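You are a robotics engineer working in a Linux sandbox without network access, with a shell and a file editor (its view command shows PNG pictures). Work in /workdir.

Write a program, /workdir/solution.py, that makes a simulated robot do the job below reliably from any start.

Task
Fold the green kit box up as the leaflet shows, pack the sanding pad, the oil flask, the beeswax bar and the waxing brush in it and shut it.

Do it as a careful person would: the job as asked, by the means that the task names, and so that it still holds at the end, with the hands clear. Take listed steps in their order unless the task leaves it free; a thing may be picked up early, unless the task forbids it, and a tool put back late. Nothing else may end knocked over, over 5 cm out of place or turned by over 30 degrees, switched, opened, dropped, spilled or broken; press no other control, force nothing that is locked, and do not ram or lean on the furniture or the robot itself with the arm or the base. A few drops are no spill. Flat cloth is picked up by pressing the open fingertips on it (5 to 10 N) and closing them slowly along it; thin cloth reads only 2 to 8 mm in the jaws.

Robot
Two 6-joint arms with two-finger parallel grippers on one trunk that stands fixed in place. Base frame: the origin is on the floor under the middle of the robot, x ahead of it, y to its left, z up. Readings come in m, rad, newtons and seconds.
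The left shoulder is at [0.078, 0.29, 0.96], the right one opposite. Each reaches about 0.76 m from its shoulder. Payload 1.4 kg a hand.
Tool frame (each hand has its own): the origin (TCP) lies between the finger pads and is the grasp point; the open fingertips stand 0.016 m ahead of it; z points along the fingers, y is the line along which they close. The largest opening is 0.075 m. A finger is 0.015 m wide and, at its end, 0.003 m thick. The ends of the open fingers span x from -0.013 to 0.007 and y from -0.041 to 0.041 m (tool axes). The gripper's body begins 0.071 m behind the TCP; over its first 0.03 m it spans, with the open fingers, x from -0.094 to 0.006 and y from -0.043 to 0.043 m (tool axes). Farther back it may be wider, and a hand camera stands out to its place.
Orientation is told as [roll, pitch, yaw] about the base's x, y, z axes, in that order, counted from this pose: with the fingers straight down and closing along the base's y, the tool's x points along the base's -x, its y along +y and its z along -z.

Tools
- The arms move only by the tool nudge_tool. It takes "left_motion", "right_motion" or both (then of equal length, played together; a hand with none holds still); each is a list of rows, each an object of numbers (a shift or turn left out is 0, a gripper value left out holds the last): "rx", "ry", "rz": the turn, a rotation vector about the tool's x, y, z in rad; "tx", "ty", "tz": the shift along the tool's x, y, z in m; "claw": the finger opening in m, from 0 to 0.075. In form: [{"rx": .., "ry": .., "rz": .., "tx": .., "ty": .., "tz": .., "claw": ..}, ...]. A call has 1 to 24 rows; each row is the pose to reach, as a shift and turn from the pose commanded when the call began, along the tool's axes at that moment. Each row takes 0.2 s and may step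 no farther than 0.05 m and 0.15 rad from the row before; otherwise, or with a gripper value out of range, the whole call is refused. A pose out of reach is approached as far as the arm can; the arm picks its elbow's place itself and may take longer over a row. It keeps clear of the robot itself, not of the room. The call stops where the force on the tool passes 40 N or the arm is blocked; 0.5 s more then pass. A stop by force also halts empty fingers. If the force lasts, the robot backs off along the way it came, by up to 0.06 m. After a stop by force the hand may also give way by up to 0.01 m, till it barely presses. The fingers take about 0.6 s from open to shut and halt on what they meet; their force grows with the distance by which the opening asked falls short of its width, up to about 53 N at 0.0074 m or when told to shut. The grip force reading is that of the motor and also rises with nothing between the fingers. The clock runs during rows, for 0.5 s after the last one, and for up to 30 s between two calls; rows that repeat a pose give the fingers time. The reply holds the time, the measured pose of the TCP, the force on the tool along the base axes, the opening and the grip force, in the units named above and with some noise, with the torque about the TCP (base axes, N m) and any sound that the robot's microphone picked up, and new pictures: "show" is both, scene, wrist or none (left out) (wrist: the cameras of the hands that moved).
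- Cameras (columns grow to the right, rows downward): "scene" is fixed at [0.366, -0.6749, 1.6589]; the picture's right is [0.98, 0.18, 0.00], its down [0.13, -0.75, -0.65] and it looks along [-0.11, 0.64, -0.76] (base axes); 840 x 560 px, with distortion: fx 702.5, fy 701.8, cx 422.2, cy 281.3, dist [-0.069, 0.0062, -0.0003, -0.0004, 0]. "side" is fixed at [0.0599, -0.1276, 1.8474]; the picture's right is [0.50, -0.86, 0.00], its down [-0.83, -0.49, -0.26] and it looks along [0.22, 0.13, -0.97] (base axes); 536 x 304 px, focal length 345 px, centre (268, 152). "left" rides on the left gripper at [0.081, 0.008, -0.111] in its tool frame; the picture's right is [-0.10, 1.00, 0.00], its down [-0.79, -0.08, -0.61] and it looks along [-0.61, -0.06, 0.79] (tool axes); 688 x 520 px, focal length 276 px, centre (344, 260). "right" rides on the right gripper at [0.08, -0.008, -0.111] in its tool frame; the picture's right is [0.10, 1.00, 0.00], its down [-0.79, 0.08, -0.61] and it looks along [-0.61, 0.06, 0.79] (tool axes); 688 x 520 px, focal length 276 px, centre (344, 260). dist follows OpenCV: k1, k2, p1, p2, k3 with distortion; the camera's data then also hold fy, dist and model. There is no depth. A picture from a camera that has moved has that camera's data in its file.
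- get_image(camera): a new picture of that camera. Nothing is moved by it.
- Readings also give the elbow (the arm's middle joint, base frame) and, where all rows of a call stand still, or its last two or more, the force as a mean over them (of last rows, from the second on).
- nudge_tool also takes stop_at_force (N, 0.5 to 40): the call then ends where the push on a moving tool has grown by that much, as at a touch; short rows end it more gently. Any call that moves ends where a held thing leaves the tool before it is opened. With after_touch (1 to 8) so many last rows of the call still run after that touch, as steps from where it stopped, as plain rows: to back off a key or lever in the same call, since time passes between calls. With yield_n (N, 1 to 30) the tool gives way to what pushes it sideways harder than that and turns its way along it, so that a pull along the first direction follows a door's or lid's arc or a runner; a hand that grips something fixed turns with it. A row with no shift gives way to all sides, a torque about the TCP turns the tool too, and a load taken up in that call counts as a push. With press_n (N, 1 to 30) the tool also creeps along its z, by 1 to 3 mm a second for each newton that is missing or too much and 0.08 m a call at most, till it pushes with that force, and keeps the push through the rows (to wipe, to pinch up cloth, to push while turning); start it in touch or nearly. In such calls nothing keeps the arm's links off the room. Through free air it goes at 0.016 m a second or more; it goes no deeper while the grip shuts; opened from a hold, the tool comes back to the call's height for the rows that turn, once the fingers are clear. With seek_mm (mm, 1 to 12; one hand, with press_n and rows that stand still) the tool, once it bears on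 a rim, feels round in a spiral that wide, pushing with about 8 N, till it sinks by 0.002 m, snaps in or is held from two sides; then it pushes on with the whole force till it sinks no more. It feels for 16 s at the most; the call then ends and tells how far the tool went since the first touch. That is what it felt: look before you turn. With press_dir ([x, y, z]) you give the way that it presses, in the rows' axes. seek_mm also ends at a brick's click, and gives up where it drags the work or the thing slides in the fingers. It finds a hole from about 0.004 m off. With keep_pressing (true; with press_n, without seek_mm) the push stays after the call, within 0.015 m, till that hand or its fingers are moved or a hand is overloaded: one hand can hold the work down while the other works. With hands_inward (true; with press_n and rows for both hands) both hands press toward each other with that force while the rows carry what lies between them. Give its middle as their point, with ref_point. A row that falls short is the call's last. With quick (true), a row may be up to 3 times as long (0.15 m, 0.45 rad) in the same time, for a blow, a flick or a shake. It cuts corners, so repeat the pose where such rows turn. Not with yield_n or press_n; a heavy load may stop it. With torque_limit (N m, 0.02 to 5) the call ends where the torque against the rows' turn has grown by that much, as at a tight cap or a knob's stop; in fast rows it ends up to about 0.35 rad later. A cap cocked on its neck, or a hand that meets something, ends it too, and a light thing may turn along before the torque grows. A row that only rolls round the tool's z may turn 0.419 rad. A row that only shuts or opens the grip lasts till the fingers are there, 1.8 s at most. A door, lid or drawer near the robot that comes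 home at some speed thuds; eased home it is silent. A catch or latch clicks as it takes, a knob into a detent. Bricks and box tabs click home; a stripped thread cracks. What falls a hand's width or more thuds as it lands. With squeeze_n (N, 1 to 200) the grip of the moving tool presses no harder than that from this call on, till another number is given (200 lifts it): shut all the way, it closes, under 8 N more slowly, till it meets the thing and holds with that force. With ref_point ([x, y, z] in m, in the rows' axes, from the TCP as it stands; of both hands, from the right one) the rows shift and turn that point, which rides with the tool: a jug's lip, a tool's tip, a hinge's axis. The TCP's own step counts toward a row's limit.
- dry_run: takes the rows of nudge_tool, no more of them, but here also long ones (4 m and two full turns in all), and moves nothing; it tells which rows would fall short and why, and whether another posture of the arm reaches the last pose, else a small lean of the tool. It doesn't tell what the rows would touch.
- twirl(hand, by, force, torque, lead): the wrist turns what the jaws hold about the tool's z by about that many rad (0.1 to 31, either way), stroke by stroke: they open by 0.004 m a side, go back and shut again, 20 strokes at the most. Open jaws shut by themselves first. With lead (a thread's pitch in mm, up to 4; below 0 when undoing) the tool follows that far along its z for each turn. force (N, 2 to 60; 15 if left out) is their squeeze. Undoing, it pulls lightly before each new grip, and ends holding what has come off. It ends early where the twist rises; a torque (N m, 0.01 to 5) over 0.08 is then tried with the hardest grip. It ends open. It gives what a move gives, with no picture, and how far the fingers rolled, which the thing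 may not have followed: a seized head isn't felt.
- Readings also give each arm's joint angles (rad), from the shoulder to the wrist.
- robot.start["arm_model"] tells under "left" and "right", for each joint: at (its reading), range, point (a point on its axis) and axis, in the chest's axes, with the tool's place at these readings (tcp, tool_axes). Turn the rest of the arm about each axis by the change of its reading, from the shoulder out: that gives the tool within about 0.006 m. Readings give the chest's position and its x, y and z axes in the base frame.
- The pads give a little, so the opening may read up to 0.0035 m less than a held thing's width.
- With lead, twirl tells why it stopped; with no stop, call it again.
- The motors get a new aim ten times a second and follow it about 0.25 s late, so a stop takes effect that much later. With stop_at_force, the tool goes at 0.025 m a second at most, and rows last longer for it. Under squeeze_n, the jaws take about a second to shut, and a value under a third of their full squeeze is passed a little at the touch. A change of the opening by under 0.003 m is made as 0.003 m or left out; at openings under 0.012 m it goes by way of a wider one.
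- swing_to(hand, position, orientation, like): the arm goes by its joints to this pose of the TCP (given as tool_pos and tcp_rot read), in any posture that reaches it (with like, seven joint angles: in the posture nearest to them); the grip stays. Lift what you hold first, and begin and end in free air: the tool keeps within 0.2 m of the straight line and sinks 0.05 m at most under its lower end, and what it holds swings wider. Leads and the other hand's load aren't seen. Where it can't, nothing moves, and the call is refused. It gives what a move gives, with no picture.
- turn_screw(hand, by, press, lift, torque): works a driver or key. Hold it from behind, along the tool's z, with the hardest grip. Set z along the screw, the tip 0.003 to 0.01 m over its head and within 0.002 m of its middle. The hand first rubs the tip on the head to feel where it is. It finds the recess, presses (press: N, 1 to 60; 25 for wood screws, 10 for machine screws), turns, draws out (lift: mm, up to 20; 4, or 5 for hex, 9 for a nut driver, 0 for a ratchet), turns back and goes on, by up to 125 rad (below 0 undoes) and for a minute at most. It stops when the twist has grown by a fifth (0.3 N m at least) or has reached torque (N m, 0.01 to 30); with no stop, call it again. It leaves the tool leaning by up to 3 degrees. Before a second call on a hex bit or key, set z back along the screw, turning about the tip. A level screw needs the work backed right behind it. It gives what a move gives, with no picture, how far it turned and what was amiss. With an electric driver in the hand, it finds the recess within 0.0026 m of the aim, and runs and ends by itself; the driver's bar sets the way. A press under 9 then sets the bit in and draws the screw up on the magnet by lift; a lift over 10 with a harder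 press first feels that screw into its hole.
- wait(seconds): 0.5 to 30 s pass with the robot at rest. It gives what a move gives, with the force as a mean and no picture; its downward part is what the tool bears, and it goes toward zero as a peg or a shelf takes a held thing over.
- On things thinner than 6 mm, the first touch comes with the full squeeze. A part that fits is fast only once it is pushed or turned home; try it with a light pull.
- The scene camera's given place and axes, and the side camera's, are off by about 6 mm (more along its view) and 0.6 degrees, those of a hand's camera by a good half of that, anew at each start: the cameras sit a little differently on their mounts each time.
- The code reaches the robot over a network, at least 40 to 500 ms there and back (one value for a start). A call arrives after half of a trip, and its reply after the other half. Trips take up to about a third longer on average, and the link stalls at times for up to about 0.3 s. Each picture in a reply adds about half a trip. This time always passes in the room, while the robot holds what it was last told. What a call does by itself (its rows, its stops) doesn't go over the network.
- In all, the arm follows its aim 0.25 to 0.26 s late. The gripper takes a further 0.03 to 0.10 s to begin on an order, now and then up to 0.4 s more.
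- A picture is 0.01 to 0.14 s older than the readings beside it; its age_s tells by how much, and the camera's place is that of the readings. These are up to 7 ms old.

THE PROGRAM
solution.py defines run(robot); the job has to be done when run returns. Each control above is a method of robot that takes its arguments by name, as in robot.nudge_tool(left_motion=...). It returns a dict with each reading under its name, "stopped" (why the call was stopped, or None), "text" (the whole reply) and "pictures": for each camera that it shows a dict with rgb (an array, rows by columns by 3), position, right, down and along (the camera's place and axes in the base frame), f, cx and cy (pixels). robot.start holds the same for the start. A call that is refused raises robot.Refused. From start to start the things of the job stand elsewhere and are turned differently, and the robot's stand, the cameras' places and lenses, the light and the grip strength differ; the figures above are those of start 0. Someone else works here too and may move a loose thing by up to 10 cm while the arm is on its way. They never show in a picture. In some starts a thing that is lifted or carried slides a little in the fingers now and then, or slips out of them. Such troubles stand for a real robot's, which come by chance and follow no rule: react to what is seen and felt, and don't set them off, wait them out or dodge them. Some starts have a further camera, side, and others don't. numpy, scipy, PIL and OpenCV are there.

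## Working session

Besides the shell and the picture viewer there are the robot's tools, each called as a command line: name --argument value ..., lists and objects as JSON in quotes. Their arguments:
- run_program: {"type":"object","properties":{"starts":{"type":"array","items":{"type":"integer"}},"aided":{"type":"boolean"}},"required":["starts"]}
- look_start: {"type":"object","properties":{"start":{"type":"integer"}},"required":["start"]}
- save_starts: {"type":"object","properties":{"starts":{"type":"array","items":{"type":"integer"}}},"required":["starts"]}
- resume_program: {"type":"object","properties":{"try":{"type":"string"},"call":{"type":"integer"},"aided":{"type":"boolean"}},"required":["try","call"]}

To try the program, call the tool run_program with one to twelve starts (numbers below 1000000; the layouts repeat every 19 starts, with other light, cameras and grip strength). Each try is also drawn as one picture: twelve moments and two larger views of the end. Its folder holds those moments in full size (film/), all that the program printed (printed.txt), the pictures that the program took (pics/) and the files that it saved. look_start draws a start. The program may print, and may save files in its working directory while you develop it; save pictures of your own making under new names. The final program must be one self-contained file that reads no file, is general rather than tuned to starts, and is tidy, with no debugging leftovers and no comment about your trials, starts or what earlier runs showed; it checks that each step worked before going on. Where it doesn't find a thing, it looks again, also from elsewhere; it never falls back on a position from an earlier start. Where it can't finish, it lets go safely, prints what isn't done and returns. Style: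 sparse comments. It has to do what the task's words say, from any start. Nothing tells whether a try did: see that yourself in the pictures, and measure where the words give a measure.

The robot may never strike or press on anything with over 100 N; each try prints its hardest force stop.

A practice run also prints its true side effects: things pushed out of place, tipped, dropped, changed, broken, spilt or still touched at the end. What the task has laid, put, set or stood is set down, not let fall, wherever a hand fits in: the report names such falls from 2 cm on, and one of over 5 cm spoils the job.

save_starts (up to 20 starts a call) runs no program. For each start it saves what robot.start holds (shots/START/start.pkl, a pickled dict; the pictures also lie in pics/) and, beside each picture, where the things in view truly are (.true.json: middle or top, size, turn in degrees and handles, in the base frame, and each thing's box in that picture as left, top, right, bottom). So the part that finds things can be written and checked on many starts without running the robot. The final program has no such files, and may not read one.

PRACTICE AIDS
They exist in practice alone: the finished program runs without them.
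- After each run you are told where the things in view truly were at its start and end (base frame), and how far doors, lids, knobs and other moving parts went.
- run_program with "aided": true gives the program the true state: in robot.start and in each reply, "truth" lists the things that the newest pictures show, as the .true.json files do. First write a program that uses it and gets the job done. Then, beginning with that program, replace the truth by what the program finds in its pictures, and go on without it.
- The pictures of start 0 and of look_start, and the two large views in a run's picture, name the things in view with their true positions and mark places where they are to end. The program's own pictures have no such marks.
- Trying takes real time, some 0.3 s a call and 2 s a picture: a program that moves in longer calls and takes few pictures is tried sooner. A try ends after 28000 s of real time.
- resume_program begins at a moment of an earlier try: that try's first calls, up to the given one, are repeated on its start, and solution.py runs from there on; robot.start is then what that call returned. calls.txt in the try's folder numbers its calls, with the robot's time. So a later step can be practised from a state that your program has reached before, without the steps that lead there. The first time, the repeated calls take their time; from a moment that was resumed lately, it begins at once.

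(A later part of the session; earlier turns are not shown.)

run_program --starts '[3,9,12,14]' --aided true

```text
start 3: the program ran to its end; ended at 583 s after 386 calls; force stops 0; side effects: care box is still touched; picture: runs/040_start3/film.png
truly, at the start (base frame, m): green kit box middle [0.442, 0.1, 0.741], turned 171.0 degrees; sanding pad middle [0.408, -0.318, 0.749], turned -165.0 degrees; green kit box inside top [0.442, 0.098, 0.743], turned 171.0 degrees; oil flask middle [0.565, -0.262, 0.749], turned -95.0 degrees; beeswax bar middle [0.713, -0.293, 0.749], turned -4.0 degrees; waxing brush middle [0.376, -0.245, 0.749], turned -156.0 degrees; green kit box right side middle [0.325, 0.119, 0.741], turned to -0.0 degrees (shut 90.0, open 0.0); green kit box right back ear middle [0.309, 0.021, 0.741], turned to 0.0 degrees (shut 90.0, open 0.0); green kit box lid flap middle [0.395, -0.183, 0.741], turned to 0.0 degrees (shut 90.0, open 0.0); green kit box back wall middle [0.426, 0.001, 0.741], turned to -0.0 degrees (shut 90.0, open 0.0); green kit box right front ear middle [0.342, 0.218, 0.741], turned to -0.0 degrees (shut 90.0, open 0.0); green kit box right lid wing middle [0.304, -0.079, 0.741], turned to 0.0 degrees (shut 90.0, open 0.0); green kit box lid middle [0.41, -0.094, 0.741], turned to 0.0 degrees (shut 90.0, open 0.0); green kit box front wall middle [0.459, 0.199, 0.741], turned to -0.0 degrees (shut 90.0, open 0.0); green kit box wall top middle [0.463, 0.229, 0.741], turned to -0.0 degrees (shut 90.0, open 0.0); green kit box left lid wing middle [0.515, -0.114, 0.741], turned to 0.0 degrees (shut 90.0, open 0.0)
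truly, at the end (base frame, m): green kit box middle [0.446, 0.102, 0.741], turned 172.0 degrees; sanding pad middle [0.408, -0.318, 0.749], turned -165.0 degrees; green kit box inside top [0.445, 0.101, 0.743], turned 172.0 degrees; oil flask middle [0.565, -0.262, 0.749], turned -95.0 degrees; beeswax bar middle [0.713, -0.293, 0.749], turned -4.0 degrees; waxing brush middle [0.376, -0.245, 0.749], turned -156.0 degrees; green kit box back wall middle [0.432, 0.003, 0.741], turned to 0.2 degrees (shut 90.0, open 0.0); green kit box left side middle [0.547, 0.089, 0.766], turned to 65.1 degrees (shut 90.0, open 0.0); green kit box left back ear middle [0.534, -0.011, 0.766], turned to 0.2 degrees (shut 90.0, open 0.0); green kit box right side middle [0.333, 0.118, 0.756], turned to 33.9 degrees (shut 90.0, open 0.0); green kit box right back ear middle [0.319, 0.019, 0.756], turned to -0.4 degrees (shut 90.0, open 0.0); green kit box left front ear middle [0.53, 0.162, 0.778], turned to 91.0 degrees (shut 90.0, open 0.0); green kit box inner wall middle [0.459, 0.198, 0.757], turned to 67.3 degrees (shut 90.0, open 0.0); green kit box front wall middle [0.459, 0.202, 0.747], turned to 11.8 degrees (shut 90.0, open 0.0); green kit box right front ear middle [0.359, 0.186, 0.781], turned to 88.9 degrees (shut 90.0, open 0.0); green kit box wall top middle [0.462, 0.226, 0.756], turned to 104.7 degrees (shut 90.0, open 0.0)
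truly, parts that move: green kit box right side turns from 90 (shut) to 0 (open) degrees: -0 at the start, -0 to 137.9 on the way, 33.9 at the end; green kit box right back ear turns from 90 (shut) to 0 (open) degrees: 0 at the start, -5.8 to 0.1 on the way, -0.4 at the end; green kit box lid flap turns from 90 (shut) to 0 (open) degrees: 0 at the start, 0 to 0 on the way, 0 at the end; green kit box back wall turns from 90 (shut) to 0 (open) degrees: -0 at the start, -0 to 0.2 on the way, 0.2 at the end; green kit box right front ear turns from 90 (shut) to 0 (open) degrees: -0 at the start, -5.8 to 159.5 on the way, 88.9 at the end; green kit box right lid wing turns from 90 (shut) to 0 (open) degrees: 0 at the start, 0 to 0 on the way, 0 at the end; green kit box lid turns from 90 (shut) to 0 (open) degrees: 0 at the start, -0.1 to 0 on the way, -0 at the end; green kit box front wall turns from 90 (shut) to 0 (open) degrees: -0 at the start, -0.1 to 94 on the way, 11.8 at the end
TROUBLE could not fold the front wall

start 9: the program ran to its end; ended at 990 s after 583 calls; force stops 0; side effects: care box is still touched; picture: runs/040_start9/film.png
truly, at the start (base frame, m): green kit box middle [0.392, 0.052, 0.741], turned -176.0 degrees; sanding pad middle [0.306, -0.353, 0.749], turned 162.0 degrees; green kit box inside top [0.392, 0.051, 0.743], turned -176.0 degrees; oil flask middle [0.409, -0.303, 0.749], turned 18.0 degrees; beeswax bar middle [0.517, -0.34, 0.749], turned 102.0 degrees; waxing brush middle [0.247, -0.269, 0.749], turned -41.0 degrees; green kit box right side middle [0.274, 0.043, 0.741], turned to -0.0 degrees (shut 90.0, open 0.0); green kit box right back ear middle [0.282, -0.057, 0.741], turned to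 0.0 degrees (shut 90.0, open 0.0); green kit box right front ear middle [0.267, 0.143, 0.741], turned to -0.0 degrees (shut 90.0, open 0.0); green kit box back wall middle [0.4, -0.048, 0.741], turned to -0.0 degrees (shut 90.0, open 0.0); green kit box right lid wing middle [0.301, -0.155, 0.741], turned to 0.0 degrees (shut 90.0, open 0.0); green kit box lid flap middle [0.414, -0.234, 0.741], turned to 0.0 degrees (shut 90.0, open 0.0); green kit box front wall middle [0.384, 0.153, 0.741], turned to -0.0 degrees (shut 90.0, open 0.0); green kit box lid middle [0.407, -0.143, 0.741], turned to 0.0 degrees (shut 90.0, open 0.0); green kit box wall top middle [0.382, 0.183, 0.741], turned to -0.0 degrees (shut 90.0, open 0.0); green kit box inner wall middle [0.38, 0.212, 0.741], turned to -0.0 degrees (shut 90.0, open 0.0)
truly, at the end (base frame, m): green kit box middle [0.41, 0.057, 0.741], turned -178.0 degrees; sanding pad middle [0.306, -0.353, 0.749], turned 162.0 degrees; green kit box inside top [0.41, 0.055, 0.743], turned -178.0 degrees; oil flask middle [0.425, -0.27, 0.749], turned 2.0 degrees; beeswax bar middle [0.517, -0.34, 0.749], turned 102.0 degrees; waxing brush middle [0.247, -0.269, 0.749], turned -41.0 degrees; green kit box inner wall middle [0.407, 0.124, 0.769], turned to 91.7 degrees (shut 90.0, open 0.0); green kit box front wall middle [0.407, 0.131, 0.768], turned to 89.5 degrees (shut 90.0, open 0.0); green kit box wall top middle [0.407, 0.128, 0.795], turned to 87.5 degrees (shut 90.0, open 0.0); green kit box right front ear middle [0.345, 0.126, 0.768], turned to 89.6 degrees (shut 90.0, open 0.0); green kit box right side middle [0.318, 0.054, 0.768], turned to 90.3 degrees (shut 90.0, open 0.0); green kit box left side middle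 [0.501, 0.06, 0.768], turned to 90.4 degrees (shut 90.0, open 0.0); green kit box right back ear middle [0.35, -0.017, 0.768], turned to 87.6 degrees (shut 90.0, open 0.0); green kit box left back ear middle [0.474, -0.013, 0.768], turned to 87.3 degrees (shut 90.0, open 0.0); green kit box back wall middle [0.413, -0.044, 0.742], turned to 0.1 degrees (shut 90.0, open 0.0); green kit box lid flap middle [0.419, -0.23, 0.747], turned to 13.8 degrees (shut 90.0, open 0.0)
truly, parts that move: green kit box right side turns from 90 (shut) to 0 (open) degrees: -0 at the start, -0 to 138.6 on the way, 90.3 at the end; green kit box right back ear turns from 90 (shut) to 0 (open) degrees: 0 at the start, -7.4 to 160.9 on the way, 87.6 at the end; green kit box right front ear turns from 90 (shut) to 0 (open) degrees: -0 at the start, -7.4 to 157.7 on the way, 89.6 at the end; green kit box back wall turns from 90 (shut) to 0 (open) degrees: -0 at the start, -0.1 to 2.2 on the way, 0.1 at the end; green kit box right lid wing turns from 90 (shut) to 0 (open) degrees: 0 at the start, 0 to 0.1 on the way, 0.1 at the end; green kit box lid flap turns from 90 (shut) to 0 (open) degrees: 0 at the start, 0 to 42 on the way, 13.8 at the end; green kit box front wall turns from 90 (shut) to 0 (open) degrees: -0 at the start, -1.2 to 96.9 on the way, 89.5 at the end; green kit box lid turns from 90 (shut) to 0 (open) degrees: 0 at the start, -0.3 to 0.2 on the way, -0.1 at the end
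TROUBLE could not raise the back wall

start 12: the program ran to its end; ended at 543 s after 394 calls; force stops 1, the hardest at 40 N; side effects: none; picture: runs/040_start12/film.png
truly, at the start (base frame, m): green kit box middle [0.417, 0.144, 0.741], turned 175.0 degrees; sanding pad middle [0.405, -0.269, 0.749], turned 57.0 degrees; green kit box inside top [0.417, 0.142, 0.743], turned 175.0 degrees; oil flask middle [0.307, -0.324, 0.749], turned 175.0 degrees; beeswax bar middle [0.564, -0.27, 0.749], turned 62.0 degrees; waxing brush middle [0.255, -0.159, 0.749], turned -23.0 degrees; green kit box lid flap middle [0.391, -0.142, 0.741], turned to 0.0 degrees (shut 90.0, open 0.0); green kit box right back ear middle [0.291, 0.055, 0.741], turned to 0.0 degrees (shut 90.0, open 0.0); green kit box right side middle [0.3, 0.155, 0.741], turned to -0.0 degrees (shut 90.0, open 0.0); green kit box right lid wing middle [0.292, -0.045, 0.741], turned to 0.0 degrees (shut 90.0, open 0.0); green kit box lid middle [0.399, -0.052, 0.741], turned to 0.0 degrees (shut 90.0, open 0.0); green kit box back wall middle [0.408, 0.044, 0.741], turned to -0.0 degrees (shut 90.0, open 0.0); green kit box right front ear middle [0.309, 0.254, 0.741], turned to -0.0 degrees (shut 90.0, open 0.0); green kit box left lid wing middle [0.506, -0.065, 0.741], turned to 0.0 degrees (shut 90.0, open 0.0); green kit box front wall middle [0.427, 0.244, 0.741], turned to -0.0 degrees (shut 90.0, open 0.0); green kit box wall top middle [0.429, 0.274, 0.741], turned to -0.0 degrees (shut 90.0, open 0.0)
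truly, at the end (base frame, m): green kit box middle [0.424, 0.148, 0.741], turned 175.0 degrees; sanding pad middle [0.405, -0.269, 0.749], turned 57.0 degrees; green kit box inside top [0.424, 0.146, 0.743], turned 175.0 degrees; oil flask middle [0.307, -0.324, 0.749], turned 175.0 degrees; beeswax bar middle [0.564, -0.27, 0.749], turned 62.0 degrees; waxing brush middle [0.255, -0.159, 0.749], turned -23.0 degrees; green kit box wall top middle [0.433, 0.246, 0.792], turned to 26.8 degrees (shut 90.0, open 0.0); green kit box inner wall middle [0.431, 0.222, 0.806], turned to 66.2 degrees (shut 90.0, open 0.0); green kit box right front ear middle [0.361, 0.226, 0.774], turned to 87.6 degrees (shut 90.0, open 0.0); green kit box front wall middle [0.432, 0.234, 0.765], turned to 62.9 degrees (shut 90.0, open 0.0); duster middle [0.377, 0.471, 0.759], its own corners [[0.352, 0.508, 0.741], [0.337, 0.419, 0.741], [0.408, 0.457, 0.741], [0.473, 0.507, 0.748]], 21% lying open; green kit box right side middle [0.326, 0.157, 0.767], turned to 75.7 degrees (shut 90.0, open 0.0); green kit box lid flap middle [0.399, -0.138, 0.742], turned to 0.0 degrees (shut 90.0, open 0.0); green kit box left side middle [0.521, 0.139, 0.768], turned to 78.0 degrees (shut 90.0, open 0.0); green kit box right back ear middle [0.317, 0.057, 0.767], turned to -0.9 degrees (shut 90.0, open 0.0); tray middle [0.58, 0.47, 0.754], turned -90.0 degrees
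truly, parts that move: green kit box lid flap turns from 90 (shut) to 0 (open) degrees: 0 at the start, 0 to 0 on the way, 0 at the end; green kit box right back ear turns from 90 (shut) to 0 (open) degrees: 0 at the start, -5 to 0.1 on the way, -0.9 at the end; green kit box right side turns from 90 (shut) to 0 (open) degrees: -0 at the start, -0 to 137.3 on the way, 75.7 at the end; green kit box right lid wing turns from 90 (shut) to 0 (open) degrees: 0 at the start, 0 to 0 on the way, -0 at the end; green kit box lid turns from 90 (shut) to 0 (open) degrees: 0 at the start, -0.2 to 0 on the way, -0.2 at the end; green kit box back wall turns from 90 (shut) to 0 (open) degrees: -0 at the start, -0 to 2.3 on the way, 0 at the end; green kit box right front ear turns from 90 (shut) to 0 (open) degrees: -0 at the start, -5 to 158.3 on the way, 87.6 at the end; green kit box left lid wing turns from 90 (shut) to 0 (open) degrees: 0 at the start, 0 to 0 on the way, 0 at the end
TROUBLE could not fold the front wall

start 14: the program ran to its end; ended at 700 s after 409 calls; force stops 0; side effects: none; picture: runs/040_start14/film.png
truly, at the start (base frame, m): green kit box middle [0.389, 0.133, 0.741], turned -178.0 degrees; sanding pad middle [0.551, -0.244, 0.749], turned -70.0 degrees; green kit box inside top [0.39, 0.132, 0.743], turned -178.0 degrees; oil flask middle [0.466, -0.258, 0.749], turned -137.0 degrees; beeswax bar middle [0.347, -0.259, 0.749], turned -166.0 degrees; waxing brush middle [0.252, -0.252, 0.749], turned -46.0 degrees; green kit box right back ear middle [0.276, 0.028, 0.741], turned to 0.0 degrees (shut 90.0, open 0.0); green kit box right side middle [0.271, 0.128, 0.741], turned to -0.0 degrees (shut 90.0, open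 0.0); green kit box right lid wing middle [0.291, -0.071, 0.741], turned to 0.0 degrees (shut 90.0, open 0.0); green kit box back wall middle [0.394, 0.033, 0.741], turned to -0.0 degrees (shut 90.0, open 0.0); green kit box lid middle [0.398, -0.063, 0.741], turned to 0.0 degrees (shut 90.0, open 0.0); green kit box right front ear middle [0.267, 0.228, 0.741], turned to -0.0 degrees (shut 90.0, open 0.0); green kit box front wall middle [0.385, 0.234, 0.741], turned to -0.0 degrees (shut 90.0, open 0.0); green kit box lid flap middle [0.401, -0.154, 0.741], turned to 0.0 degrees (shut 90.0, open 0.0); green kit box left back ear middle [0.511, 0.038, 0.741], turned to 0.0 degrees (shut 90.0, open 0.0); green kit box left lid wing middle [0.505, -0.062, 0.741], turned to 0.0 degrees (shut 90.0, open 0.0)
truly, at the end (base frame, m): green kit box middle [0.385, 0.135, 0.741], turned -177.0 degrees; sanding pad middle [0.551, -0.244, 0.749], turned -70.0 degrees; green kit box inside top [0.385, 0.134, 0.743], turned -177.0 degrees; oil flask middle [0.466, -0.258, 0.749], turned -137.0 degrees; beeswax bar middle [0.347, -0.259, 0.749], turned -166.0 degrees; waxing brush middle [0.252, -0.252, 0.749], turned -46.0 degrees; green kit box inner wall middle [0.381, 0.227, 0.814], turned to 66.2 degrees (shut 90.0, open 0.0); green kit box wall top middle [0.381, 0.24, 0.789], turned to -0.5 degrees (shut 90.0, open 0.0); green kit box front wall middle [0.381, 0.224, 0.764], turned to 57.5 degrees (shut 90.0, open 0.0); green kit box right front ear middle [0.313, 0.205, 0.774], turned to 85.9 degrees (shut 90.0, open 0.0); green kit box left front ear middle [0.451, 0.211, 0.774], turned to 86.7 degrees (shut 90.0, open 0.0); duster middle [0.377, 0.471, 0.759], its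 own corners [[0.352, 0.508, 0.741], [0.337, 0.419, 0.741], [0.408, 0.457, 0.741], [0.473, 0.507, 0.748]], 21% lying open; green kit box right side middle [0.288, 0.131, 0.768], turned to 77.5 degrees (shut 90.0, open 0.0); green kit box left side middle [0.482, 0.14, 0.768], turned to 77.3 degrees (shut 90.0, open 0.0); green kit box lid flap middle [0.398, -0.152, 0.742], turned to 0.0 degrees (shut 90.0, open 0.0); tray middle [0.58, 0.47, 0.754], turned -90.0 degrees
truly, parts that move: green kit box right back ear turns from 90 (shut) to 0 (open) degrees: 0 at the start, -3.5 to 0.1 on the way, -1 at the end; green kit box right side turns from 90 (shut) to 0 (open) degrees: -0 at the start, -0 to 136.5 on the way, 77.5 at the end; green kit box right lid wing turns from 90 (shut) to 0 (open) degrees: 0 at the start, 0 to 0 on the way, 0 at the end; green kit box back wall turns from 90 (shut) to 0 (open) degrees: -0 at the start, -0 to 0.3 on the way, 0.1 at the end; green kit box lid turns from 90 (shut) to 0 (open) degrees: 0 at the start, -0.3 to 0 on the way, -0.1 at the end; green kit box right front ear turns from 90 (shut) to 0 (open) degrees: -0 at the start, -3.6 to 155.8 on the way, 85.9 at the end; green kit box front wall turns from 90 (shut) to 0 (open) degrees: -0 at the start, -0.1 to 100.3 on the way, 57.5 at the end; green kit box lid flap turns from 90 (shut) to 0 (open) degrees: 0 at the start, 0 to 0 on the way, 0 at the end
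TROUBLE could not fold the front wall
```

```bash
cd /workdir; cat > sum.sh <<'E'
#!/bin/bash
# overview of a run without the traces
for d in /workdir/runs/$1*; do echo "== $(basename $d)"; grep -v "^   [0-9]\|holder\|STOP call\|^  [0-9]* look" $d/log.txt | sed -E 's/fw=(89|9.) wt=8. iw=9. //g; s/[lr]s=(89|9.) //g; s/[lr]fe=(89|90) //g; s/[lr]be=8[6-9] //g; s/ \| 0\.[0-9]+ 0\.[0-9]+ -?[0-9]+//; s/pose \[[^]]*\] -?[0-9.]+//; s/\(.(base|lid|wall top)., /(/; s/ reach 0\.[0-9]//; s/ \{\}//; s/; the commanded.*//; s/, /,/g' | cut -c1-${2:-140} | awk '/^=>/{printf " %s", $0; next} {printf "\n%s", $0}' ; echo; done
E
chmod +x sum.sh; ./sum.sh 040
```

```text
== 040_start12

MARK cal 26 t 50.0 
l lift the left side ((0.03,0,0,0,43),((0,-0.05),-151,46,270)) cost 3.7
  STOPPED stopped in row 6 (left hand): the arm was blocked
SETBACK stopped in row 6 (left hand): the arm was blocked
  SWING left None
  SWING right None => 54 ls=14 || margin 50   
l fold the left side ((-0.03,5,0,180),((0,-0.03),-149,38,270)) cost 3.4 => 88 ls=78 || margin 46   
r lift the right side ((0.03,28,0,0,50),((0,0.03),120,38,225)) cost 2.4 {'arm': -3} => 111 ls=78 rs=15 || margin 47   
r fold the right side ((0.03,-5,15,0),((0,0.03),100,38,225)) cost 2.3 => 147 ls=78 rs=75 || margin 27   
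MARK sides 147 t 235.7 ls=78 rs=75
l fold the right front ear (((0,0),24,-1),((0,-0.03),-130,28,180)) cost 1.0 => 176 ls=78 rs=73 rfe=86 || margin 2   
l fold the left front ear (((15,0),12,1),None) cost -1.4 => 198 ls=76 lfe=85 rs=73 rfe=86 || margin 6   
MARK frontears 198 t 295.2 ls=76 lfe=85 rs=73 rfe=86
l lift the inner wall ((0.012,15,0,0,29),None) cost 0.6 {'box': -2} => 213 ls=76 lfe=85 rs=73 rfe=86 || margin 19   
l lift the inner wall ((0.012,15,0,0,29),None) cost 0.7 {'box': -2,'arm': -1} => 228 ls=76 lfe=85 rs=73 rfe=86 || margin 19   
l lift the inner wall ((0,15,0,0,50),((0,-0.05),-111,38,135)) cost 1.6 {'box': -3} => 249 wt=3 iw=2 ls=78 lfe=85 rs=73 rfe=86 || margin 39  iw:6/2 
l lift the inner wall ((0,15,0,0,50),None) cost -0.9 {'box': -3} => 264 wt=5 iw=9 ls=78 lfe=85 rs=73 rfe=86 || margin 38  wt:-0/5 iw:15/9 
MARK peeled 264 t 389.3 wt=5 iw=9 ls=78 lfe=85 rs=73 rfe=86
l fold the front wall ((0,-15,0,0,28,22),None) cost -1.8 {'box': -6}
SETBACK the left hand did not go where it was told
  SWING left None
  SWING right None => 311 fw=62 wt=37 iw=15 ls=62 lfe=93 rs=61 rfe=92 || margin 0  fw:90/62 wt:85/37 iw:112/15 ls:77/62 lfe:84/93 rs:73/61 rfe:86/92 BADEST
l fold the front wall ((0,-15,0,0,28,22),((0,-0.03),-130,28,135)) cost 1.3 {'box': -6}
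SETBACK the left hand did not go where it was told
  SWING left None
  SWING right None => 352 fw=63 wt=37 iw=15 ls=76 lfe=93 rs=76 rfe=92 || margin 6  wt:44/37 lfe:84/93 rfe:86/92 BADEST
l fold the front wall ((0,-15,0,0,28,22),((0,-0.03),-130,28,135)) cost 1.7 {'box': -6}
MARK rolled 381 t 529.2 fw=90 wt=60 iw=120 bw=2 ls=88 rs=88 tilt 2
  STOPPED stopped in row 2 (right hand): the force on the tool passed its limit at 40 N (the readings are from after the stop)
SETBACK stopped in row 2 (right hand): the force on the tool passed its limit at 40 N (the readings are from after the stop)
  SWING left None
  SWING right None => 394 fw=63 wt=27 iw=66 ls=78 lfe=88 rs=76 rfe=88 || margin 1  wt:45/27 iw:35/66 lfe:84/88 BADEST
TROUBLE could not fold the front wall
END 394 543.0 fw=63 wt=27 iw=66 ls=78 lfe=88 rs=76 rfe=88
== 040_start14

MARK cal 27 t 63.5 
r lift the left side ((-0.055,-38,180,-10,43),((0,0.03),137,38,225)) cost 9.4
  STOPPED stopped in row 1 (right hand): the arm was blocked (hand on something outside)
SETBACK stopped in row 1 (right hand): the arm was blocked (hand on something outside)
  SWING left None
  SWING right None => 50  || margin 67   
l lift the left side ((0,0,0,0,36),((0,0.03),-163,38,270)) cost 2.6 => 71 ls=12 || margin 29   
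l fold the left side ((0.03,-5,0,180),None) cost -1.7 => 101 ls=77 || margin 52   
r lift the right side ((0.055,15,0,0,43),((0,0.05),120,38,225)) cost 2.5 => 124 ls=77 rs=12 || margin 59   
r fold the right side ((0.055,5,15,0),None) cost 0.8
SETBACK the right hand fell short of a pose
  SWING right None
  SWING left None => 137 ls=77 rs=12 || margin 20   
r fold the right side ((0.055,5,0,0),((0,0.05),100,38,225)) cost 5.2 {'stand': -6,'arm': -2} => 171 ls=77 rs=77 || margin 32   
MARK sides 171 t 328.2 ls=77 rs=77
l fold the right front ear (((30,8),12,-1),((0,-0.03),-127,28,180)) cost 3.2 => 200 ls=77 rs=74 rfe=86 || margin 9   
l fold the left front ear (((0,0),24,1),None) cost -2.0 => 222 ls=75 lfe=87 rs=74 rfe=86 || margin 0   
MARK frontears 222 t 405.5 ls=75 lfe=87 rs=74 rfe=86
l lift the inner wall ((0.012,15,0,0,29),None) cost 0.8 {'box': -2,'arm': -3} => 237 ls=75 lfe=87 rs=74 rfe=86 || margin 19   
l lift the inner wall ((0.012,15,0,0,29),None) cost 1.5 {'box': -2,'arm': -4} => 252 ls=75 lfe=87 rs=74 rfe=86 || margin 21   
l lift the inner wall ((0.012,15,0,0,29),None) cost 1.2 {'box': -2,'arm': -4} => 267 ls=75 lfe=87 rs=74 rfe=86 || margin 18   
l lift the inner wall ((0.012,15,0,0,50),((0,-0.03),-107,38,90)) cost 1.6 => 288 wt=2 iw=10 ls=75 lfe=86 rs=74 rfe=86 || margin 33   
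MARK peeled 288 t 521.9 wt=2 iw=10 ls=75 lfe=86 rs=74 rfe=86
l fold the front wall ((0,-15,0,0,28,22),None) cost -1.8 {'box': -6}
MARK rolled 324 t 574.0 fw=90 wt=19 iw=118 ls=84 rs=85
SETBACK the left hand did not go where it was told
  SWING left None
  SWING right None => 337 fw=53 wt=10 iw=67 ls=77 lfe=87 rs=78 rfe=86 || margin 6  fw:60/53 wt:0/10 iw:55/67 BADEST
l fold the front wall ((0.015,-15,0,0,28,22),((0,-0.03),-127,28,135)) cost 1.8 {'box': -6}
SETBACK the left hand did not go where it was told
  SWING left None
  SWING right None => 372 fw=58 wt=10 iw=67 ls=73 lfe=87 rs=73 rfe=86 || margin 1  wt:-0/10 iw:75/67 BADEST
l fold the front wall ((0,-15,0,0,28,22),((0,-0.03),-128,28,135)) cost 1.7 {'box': -6}
SETBACK the left hand did not go where it was told
  SWING left None
  SWING right None => 409 fw=58 iw=66 ls=77 lfe=87 rs=78 rfe=86 || margin 7  iw:54/66 BADEST
TROUBLE could not fold the front wall
END 409 697.8 fw=58 iw=66 ls=77 lfe=87 rs=78 rfe=86
== 040_start3

MARK cal 26 t 51.8 
l lift the left side ((0.03,15,180,10,43),((0,-0.03),-155,38,225)) cost 4.5
  STOPPED stopped in row 6 (left hand): the arm was blocked (hand on something outside)
SETBACK stopped in row 6 (left hand): the arm was blocked (hand on something outside)
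  SWING left None
  SWING right None => 51 ls=8 || margin 67   
l lift the left side ((0.03,15,180,10,36),((0,-0.03),-155,38,225)) cost 5.4
  STOPPED stopped in row 5 (left hand): the arm was blocked (hand on something outside)
SETBACK stopped in row 5 (left hand): the arm was blocked (hand on something outside)
  SWING left None
  SWING right None => 76 ls=15 || margin 50   
r fold the left side ((-0.055,15,-42,90),((0,-0.03),108,38,180)) cost 7.3 => 109 ls=78 || margin 34   
r lift the right side ((0.03,28,0,0,50),((0,0.03),115,38,225)) cost 2.2 {'arm': -4} => 130 ls=78 rs=17 || margin 55   
r fold the right side ((0,-15,15,0),((0,0.03),75,46,225)) cost 1.6
SETBACK the right hand fell short of a pose
  SWING right None
  SWING left None => 174 ls=78 rs=77 || margin 18   
MARK sides 174 t 301.7 ls=78 rs=77
l fold the right front ear (((-10,0),12,-1),((0,-0.03),-115,38,180)) cost 0.7 => 200 ls=78 rs=74 rfe=88 || margin 7   
l fold the left front ear (((30,8),12,1),None) cost 0.8 => 222 ls=75 lfe=84 rs=74 rfe=88 || margin 7   
MARK frontears 222 t 364.1 ls=75 lfe=84 rs=74 rfe=88
l lift the inner wall ((0.012,15,0,0,36),None) cost -0.7 {'box': -4} => 237 wt=2 iw=4 ls=75 lfe=84 rs=74 rfe=88 || margin 36   
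l lift the inner wall ((0.012,15,0,0,36),None) cost -0.7 {'box': -4} => 252 wt=4 iw=6 ls=75 lfe=84 rs=74 rfe=88 || margin 34  wt:0/4 iw:10/6 
MARK peeled 252 t 412.4 wt=4 iw=6 ls=75 lfe=84 rs=74 rfe=88
l fold the front wall ((0,-15,0,0,28,22),None) cost -1.8 {'box': -6,'arm': -4}
SETBACK the left hand did not go where it was told
  SWING left None
  SWING right None => 290 fw=31 wt=30 iw=11 ls=75 lfe=84 rs=74 rfe=88 || margin 11  fw:45/31 wt:1/30 iw:16/11 BADEST
l fold the front wall ((0,-15,12,0,28,22),((0,-0.03),-95,38,135)) cost 2.0 {'box': -6,'arm': -3}
SETBACK the left hand did not go where it was told
  SWING left None
  SWING right None => 334 fw=53 wt=33 iw=38 ls=78 lfe=84 rs=77 rfe=88 || margin 10  fw:59/53 wt:1/33 iw:56/38 BADEST
l fold the front wall ((-0.015,-15,0,0,28,22),((0,-0.03),-135,28,135)) cost 2.0 {'box': -6}
MARK rolled 361 t 554.0 wt=88 iw=74 rs=77 rfe=88 => 386 fw=12 wt=105 iw=67 ls=65 lfe=91 rs=34 || margin 0  fw:0/12 wt:85/105 iw:55/67 ls:89/65 rs:89/34 BADEST
TROUBLE could not fold the front wall
END 386 582.2 fw=12 wt=105 iw=67 ls=65 lfe=91 rs=34
== 040_start9

MARK cal 26 t 59.3 
l lift the left side ((0.055,0,0,0,50),((0,-0.05),-118,46,90)) cost 2.1 => 45 ls=6 || margin 34   
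l lift the left side ((0,15,0,0,43),None) cost -2.2 => 60 ls=18 || margin 31   
l fold the left side ((0.03,-5,30,0),None) cost -0.5 => 89 ls=77 || margin 22   
l lift the right side ((-0.03,-15,180,0,50),None) cost -2.2 => 103 ls=77 || margin 52   
l lift the right side ((-0.03,-15,180,0,50),None) cost -2.1 => 117 ls=77 || margin 53   
l lift the right side ((-0.055,-15,180,0,43),None) cost -1.4 => 132 ls=77 rs=5 || margin 55   
l lift the right side ((0,-28,180,0,50),None) cost -1.2 => 147 ls=77 rs=21 || margin 44   
r fold the right side ((0.03,-5,15,0),((0,0.05),89,38,270)) cost 12.8 => 181 ls=66 lfe=-2 rs=78 || margin 14  ls:73/66 
MARK sides 181 t 328.9 ls=66 lfe=-2 rs=78
l fold the right front ear (((15,0),-34,1),((0,-0.03),-116,38,180)) cost 4.2
SETBACK the left hand did not go where it was told
  SWING left None
  SWING right None => 215 ls=65 rs=78 rfe=3 || margin 0  ls:71/65 rfe:-6/3 BADEST
l fold the right front ear (((15,0),-34,1),((0,-0.03),-116,38,180)) cost 4.7
SETBACK the left hand did not go where it was told
  SWING left None
  SWING right None => 246 ls=65 rs=78 rfe=7 || margin 0  ls:70/65 rfe:117/7 BADEST
l fold the right front ear (((15,8),34,-1),((0,-0.03),-117,38,180)) cost 3.8 => 274 ls=65 rs=74 rfe=87 || margin 5  ls:69/65 
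l fold the left front ear (((15,8),12,1),None) cost -0.5 => 296 ls=70 lfe=88 rs=74 rfe=87 || margin 7   
MARK frontears 296 t 513.7 ls=70 lfe=88 rs=74 rfe=87
l lift the inner wall ((0,28,0,0,36),None) cost -0.4 {'box': -2,'arm': 0} => 311 iw=8 ls=70 lfe=88 rs=74 rfe=87 || margin 24   
l lift the inner wall ((-0.012,28,0,0,36),None) cost 0.2 {'arm': -2} => 326 iw=11 ls=70 lfe=88 rs=74 rfe=86 || margin 16   
MARK peeled 326 t 570.3 iw=11 ls=70 lfe=88 rs=74 rfe=86
l fold the front wall ((0,-15,-12,0,28,22),None) cost -1.4 {'box': -6,'arm': 0}
SETBACK the left hand did not go where it was told
  SWING left None
  SWING right None => 371 fw=55 iw=39 ls=75 lfe=88 rs=76 rfe=87 || margin 1  fw:60/55 ls:70/75 
l fold the front wall ((0,-15,0,0,28,22),((0,-0.03),-117,38,90)) cost 1.9 {'box': -6}
  STOPPED stopped in row 1 (left hand): the held thing left the tool
MARK rolled 407 t 690.4 fw=91 wt=57 iw=122 bw=2 ls=88 rs=88 tilt 2
  STOPPED stopped in row 1 (left hand): the held thing left the tool
  SOUND ['heard: click,click'] => 425 || margin 0  wt:85/89 iw:55/91 BADEST
MARK tray 425 t 714.3
r fold the right back ear (((-10,0),-34,-1),((0,0.03),147,28,180)) cost 3.0 {'arm': -6} => 455 || margin 2   
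r fold the left back ear (((15,0),24,-1),None) cost -0.6 => 478 || margin 4   
MARK backears 478 t 807.8
r lift the flap ((0,0,180,0,50),None) cost -3.0 => 493 fl=17 || margin 5   
r raise the back wall ((0,0,-30,0,1),None) cost -2.2 => 511 fl=15 || margin 31   
r raise the back wall ((-0.03,0,-30,0,1),None) cost -1.9 => 529 fl=14 || margin 28   
r raise the back wall ((-0.03,-15,-30,0,1),None) cost -1.9 => 547 fl=14 || margin 57   
r raise the back wall ((0,-15,-30,0,1),None) cost -1.7 => 565 fl=14 || margin 60   
r raise the back wall ((0,-15,-45,0,1),None) cost -1.6 => 583 fl=14 || margin 61   
TROUBLE could not raise the back wall
END 583 987.5 fl=14
```

```bash
cd /workdir; for d in runs/040*; do echo $d $(ls $d/pics/*.png | wc -l) $(stat -c %y $d/solution.py | cut -c12-19) $(stat -c %y $d/film.png | cut -c12-19); done; sed -n 1,3p runs/040_start9/calls.txt; sed -n '200,204p' runs/040_start9/calls.txt | cut -c1-150
cat > tr.sh <<'E'
#!/bin/bash
# tr.sh RUN from to : the traces of some calls
awk -v a=$2 -v b=$3 '{n=$1+0; if($1=="=>")n=$2; if(n>0)c=n; if(c>=a&&c<=b)print}' /workdir/runs/$1/log.txt | sed -E 's/fw=(89|9.) wt=8. iw=9. //g; s/[lr]be=(8[6-9]|90) //g; s/ \| 0\.[0-9]+ 0\.[0-9]+ -?[0-9]+//; s/ +/ /g; s/\[ /[/g' | cut -c1-${4:-150}
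E
chmod +x tr.sh; ./tr.sh 040_start12 265 303;  ./tr.sh 040_start3 253 283
```

```text
runs/040_start12 91 21:59:23 00:00:00
runs/040_start14 98 21:59:23 00:00:00
runs/040_start3 84 21:59:23 00:00:00
runs/040_start9 157 21:59:23 00:00:00
1 5.2 s nudge_tool
2 6.8 s nudge_tool
3 7.2 s get_image
200 367.1 s nudge_tool
201 368.2 s nudge_tool
202 369.8 s nudge_tool
203 371.4 s nudge_tool
204 373.2 s nudge_tool
 266 look left 0.76 [1. -0.6 0.6] pose [-16.5 1.3] 0.1 wt:-0/5 iw:15/9
 267 l err [-0.9 0.7 0.1] load [-0.1 -0.3 0.2] w 0/-1 g 45 wt=5 iw=9 ls=78 lfe=85 rs=73 rfe=86
 268 l err [-4.4 1.1 -2.1] load [0.3 -0.1 0.9] w 0/-1 g 45 wt=5 iw=9 ls=78 lfe=85 rs=73 rfe=86
 269 l err [-1.4 -2.1 -1.6] load [-0.1 0.5 1.6] w 0/-1 g 45 wt=5 iw=9 ls=78 lfe=85 rs=73 rfe=86
 270 l err [-0. 0.6 -1.2] load [0.2 0.2 0.9] w 0/0 g 45 wt=5 iw=9 ls=78 lfe=85 rs=73 rfe=86
 271 l fw:2 iw:20 err [-0.2 -0.7 1.4] load [0.6 -1.3 0.1] w 0/0 g 46 fw=3 wt=9 iw=14 ls=78 lfe=85 rs=73 rfe=86
 272 l fw:4 wt:4 iw:25 err [-0.1 -1.3 1. ] load [0.4 -2.7 0.3] w 0/0 g 45 fw=4 wt=12 iw=18 ls=78 lfe=85 rs=73 rfe=86
 273 l fw:6 wt:6 iw:30 err [-0.4 -0.9 -2.1] load [0.1 -4.1 1.1] w 0/0 g 46 fw=5 wt=15 iw=22 ls=78 lfe=85 rs=73 rfe=86
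 274 l fw:9 wt:7 iw:34 err [-0.3 -3.4 0.7] load [0.4 -4.2 1. ] w 0/0 g 46 fw=9 wt=18 iw=25 ls=78 lfe=85 rs=73 rfe=86
 275 l fw:11 wt:9 iw:39 err [-0.3 -2.1 0.9] load [0.7 -3.9 -0. ] w 0/0 g 45 fw=13 wt=19 iw=26 ls=78 lfe=85 rs=73 rfe=86
 276 l fw:13 wt:11 iw:44 err [-0.1 0.3 -0.1] load [1. -4. -0.1] w 0/0 g 45 fw=14 wt=21 iw=29 ls=78 lfe=85 rs=73 rfe=86
 277 l fw:19 wt:12 iw:46 err [0.1 0.4 -0.1] load [0.9 -3.9 -0.4] w 0/0 g 44 fw=20 wt=23 iw=30 ls=78 lfe=85 rs=73 rfe=86
 278 l fw:27 wt:12 iw:46 err [-0.1 2.2 -3.2] load [0.6 -3.8 0.2] w 0/0 g 45 fw=24 wt=25 iw=31 ls=78 lfe=85 rs=73 rfe=86
 279 l fw:35 wt:13 iw:47 err [-0.1 1.1 -1.2] load [0.8 -3.5 -0.5] w 0/0 g 45 fw=34 wt=25 iw=30 ls=78 lfe=85 rs=73 rfe=86
 280 l fw:43 wt:13 iw:47 err [0.1 1. -1.1] load [0.8 -3. -0.8] w 6/5 g 0 fw=45 wt=24 iw=29 ls=78 lfe=85 rs=73 rfe=86
 281 l fw:52 wt:13 iw:47 err [0.6 2.5 -0.9] load [0.6 -2.7 -1.3] w 20/20 g 0 fw=54 wt=23 iw=27 ls=78 lfe=85 rs=73 rfe=86
 282 l fw:60 wt:13 iw:47 err [0.5 1.6 -0.1] load [0.5 -2. -1.3] w 35/34 g 0 fw=66 wt=21 iw=25 ls=78 lfe=85 rs=73 rfe=86
 283 l fw:68 wt:14 iw:48 err [-0. 0. -0.5] load [0.2 -1. -2.4] w 49/49 g 0 fw=76 wt=20 iw=24 ls=78 lfe=86 rs=73 rfe=86
 284 l fw:77 wt:14 iw:48 err [-0.2 2.8 -1.8] load [0.6 -0.9 -2.7] w 58/58 g 0 fw=85 wt=18 iw=22 ls=78 lfe=88 rs=73 rfe=88
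 285 l fw:83 wt:15 iw:49 err [-0.5 4.1 -4.1] load [0.1 -1.2 -3.2] w 47/46 g 0 fw=93 wt=19 iw=22 ls=78 lfe=103 rs=73 rfe=99
 286 l fw:86 wt:19 iw:50 err [-0.5 4.8 -1.2] load [0. -1.8 -3.3] w 49/50 g 0 fw=95 wt=22 iw=25 ls=77 lfe=114 rs=73 rfe=106
 287 l fw:88 wt:24 iw:53 err [-0.6 4.7 0.6] load [0.4 -2.6 -3.9] w 52/53 g 0 fw=96 wt=26 iw=28 ls=76 lfe=122 rs=73 rfe=113
 288 l fw:89 wt:29 iw:56 err [-0.5 0.2 1.1] load [1. -2.2 -3. ] w 55/55 g 0 fw=100 wt=30 iw=29 ls=70 lfe=130 rs=71 rfe=133
 289 l fw:89 wt:34 iw:59 err [-0.5 -2.6 2.7] load [0.9 -1.8 -4.1] w 55/55 g 0 fw=102 wt=36 iw=29 ls=69 lfe=138 rs=70 rfe=140
 290 l fw:90 wt:39 iw:63 err [-0.5 -3.4 7.1] load [1. -2.3 -8.3] w 52/52 g 0 fw=103 wt=37 iw=30 ls=70 lfe=140 rs=69 rfe=141
 291 l fw:90 wt:44 iw:66 err [-0.3 -4.6 11.5] load [1.7 -2.2 -12.1] w 48/48 g 0 fw=104 wt=38 iw=30 ls=68 lfe=144 rs=70 rfe=144
 292 l fw:90 wt:50 iw:69 err [-0.5 -6.6 16.2] load [2.5 -2.2 -18.4] w 45/44 g 0 fw=104 wt=38 iw=30 ls=69 lfe=146 rs=70 rfe=145
 293 l fw:90 wt:55 iw:72 err [-0.4 -8.7 21.2] load [3. -0.8 -20.9] w 41/41 g 1 fw=104 wt=39 iw=30 ls=70 lfe=146 rs=70 rfe=146
 294 l fw:90 wt:61 iw:75 err [-0.4 -11.6 25.6] load [3.5 0.5 -22.4] w 37/37 g 2 fw=104 wt=40 iw=31 ls=70 lfe=148 rs=71 rfe=148
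 295 l fw:90 wt:67 iw:78 err [-0.1 -13.6 29.4] load [4. 1.4 -24. ] w 33/32 g 6 fw=104 wt=41 iw=31 ls=69 lfe=148 rs=71 rfe=149
 296 l fw:90 wt:73 iw:81 err [0.2 -14.2 30.6] load [4. 2.1 -23.1] w 27/27 g 2 fw=105 wt=46 iw=30 ls=69 lfe=152 rs=69 rfe=152
 297 l fw:90 wt:78 iw:84 err [-0.2 -18.2 31.8] load [4.3 3. -23.4] w 24/23 g 3 fw=106 wt=49 iw=28 ls=67 lfe=155 rs=67 rfe=155
 298 l fw:90 wt:84 iw:87 err [-0.2 -21.4 32.9] load [4.4 4.3 -23.4] w 20/19 g 6 fw=107 wt=54 iw=25 ls=66 lfe=157 rs=66 rfe=157
SETBACK the left hand did not go where it was told
 SWING left None
 SWING right None
 254 look left 0.97 [0.4 -1.6 0.5] pose [-14.1 -2.2] 0.3 wt:0/4 iw:10/6
 255 l err [-3.5 1.2 -1.7] load [-0. -0.3 0.9] w 0/-1 g 38 wt=4 iw=6 ls=75 lfe=84 rs=74 rfe=88
 256 l err [-2.4 1.7 -0.4] load [0.1 -0.2 0.8] w 0/-1 g 38 wt=4 iw=6 ls=75 lfe=84 rs=74 rfe=88
 257 l err [4. -2.1 1.6] load [-0.1 0.1 0.5] w 0/-1 g 38 wt=4 iw=6 ls=75 lfe=84 rs=74 rfe=88
 258 l err [4.4 4.4 -0.7] load [-0.7 -0.6 0.4] w 0/0 g 37 wt=2 iw=5 ls=75 lfe=84 rs=74 rfe=88
 259 l fw:2 iw:15 err [3.7 3.4 -3. ] load [-1.2 -2.2 1.2] w 0/0 g 38 wt=6 iw=8 ls=75 lfe=84 rs=74 rfe=88
 260 l fw:4 wt:3 iw:20 err [3.7 -1.3 0.6] load [-1.7 -3.3 1.4] w 0/0 g 38 fw=4 wt=10 iw=12 ls=75 lfe=84 rs=74 rfe=88
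 261 l fw:6 wt:5 iw:26 err [3.6 -2. 3. ] load [-1.8 -4.4 0.1] w 0/0 g 38 fw=7 wt=14 iw=16 ls=75 lfe=84 rs=74 rfe=88
 262 l fw:8 wt:7 iw:31 err [3.5 -3.4 2.1] load [-2.1 -5.2 -0.2] w 0/0 g 37 fw=9 wt=17 iw=19 ls=75 lfe=84 rs=74 rfe=88
 263 l fw:10 wt:9 iw:36 err [3.7 -0.9 0.9] load [-2.7 -5. -0.3] w 0/0 g 38 fw=11 wt=18 iw=20 ls=75 lfe=84 rs=74 rfe=88
 264 l fw:12 wt:10 iw:41 err [3.6 1.8 0.1] load [-3.3 -5.3 0.2] w 0/0 g 38 fw=11 wt=22 iw=23 ls=75 lfe=84 rs=74 rfe=88
 265 l fw:15 wt:12 iw:46 err [3.4 -3.3 1.7] load [-3.6 -4.4 -0.4] w 0/0 g 38 fw=10 wt=37 iw=27 ls=75 lfe=84 rs=74 rfe=88
 266 l fw:23 wt:12 iw:46 err [-4. -4.8 -3.6] load [-3. -3.2 0.4] w 0/0 g 38 fw=13 wt=48 iw=25 ls=75 lfe=84 rs=74 rfe=88
 267 l fw:32 wt:13 iw:47 err [-9.8 0.4 -7.5] load [-1.8 -3. 1.1] w 0/0 g 38 fw=17 wt=50 iw=24 ls=75 lfe=84 rs=74 rfe=88
 268 l fw:40 wt:13 iw:47 err [-9.1 0.6 -5.2] load [-0.8 -2.5 1.4] w 0/0 g 38 fw=27 wt=51 iw=23 ls=75 lfe=84 rs=74 rfe=88
 269 l fw:49 wt:13 iw:47 err [-9. 2.2 -4.9] load [0.2 -2.1 2.2] w 14/14 g 0 fw=37 wt=51 iw=22 ls=75 lfe=84 rs=74 rfe=88
 270 l fw:57 wt:13 iw:47 err [-5.6 3.1 -0.8] load [0.7 -2. 0.5] w 29/29 g 0 fw=46 wt=49 iw=21 ls=75 lfe=84 rs=74 rfe=88
 271 l fw:66 wt:14 iw:48 err [-4.5 1.3 0.9] load [1.3 -1.3 -0. ] w 44/44 g 0 fw=56 wt=49 iw=21 ls=75 lfe=84 rs=74 rfe=88
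 272 l fw:74 wt:14 iw:48 err [-3.8 3.2 0.5] load [1.8 -1.2 -1.6] w 58/58 g 0 fw=60 wt=51 iw=22 ls=75 lfe=84 rs=74 rfe=88
 273 l fw:82 wt:14 iw:48 err [-0.5 2.8 -0.1] load [2.4 -1.3 -2.4] w 46/45 g 0 fw=68 wt=54 iw=22 ls=75 lfe=84 rs=74 rfe=88
 274 l fw:86 wt:18 iw:50 err [-0.1 2.1 -0.5] load [2.3 -1.3 -2.5] w 49/49 g 0 fw=71 wt=60 iw=22 ls=75 lfe=85 rs=74 rfe=88
 275 l fw:88 wt:22 iw:52 err [0.4 7.5 5.3] load [3.2 -3.4 -5.8] w 52/52 g 0 fw=69 wt=43 iw=9 ls=75 lfe=84 rs=74 rfe=88
 276 l fw:89 wt:28 iw:55 err [0.5 9.6 11. ] load [4.4 -6.1 -9.9] w 56/54 g 0 fw=66 wt=41 iw=9 ls=75 lfe=84 rs=74 rfe=88
 277 l fw:89 wt:33 iw:59 err [0.7 10.1 16.5] load [5.1 -8. -14.3] w 56/55 g 0 fw=66 wt=44 iw=9 ls=75 lfe=84 rs=74 rfe=88
SETBACK the left hand did not go where it was told
 SWING left None
 SWING right None
```

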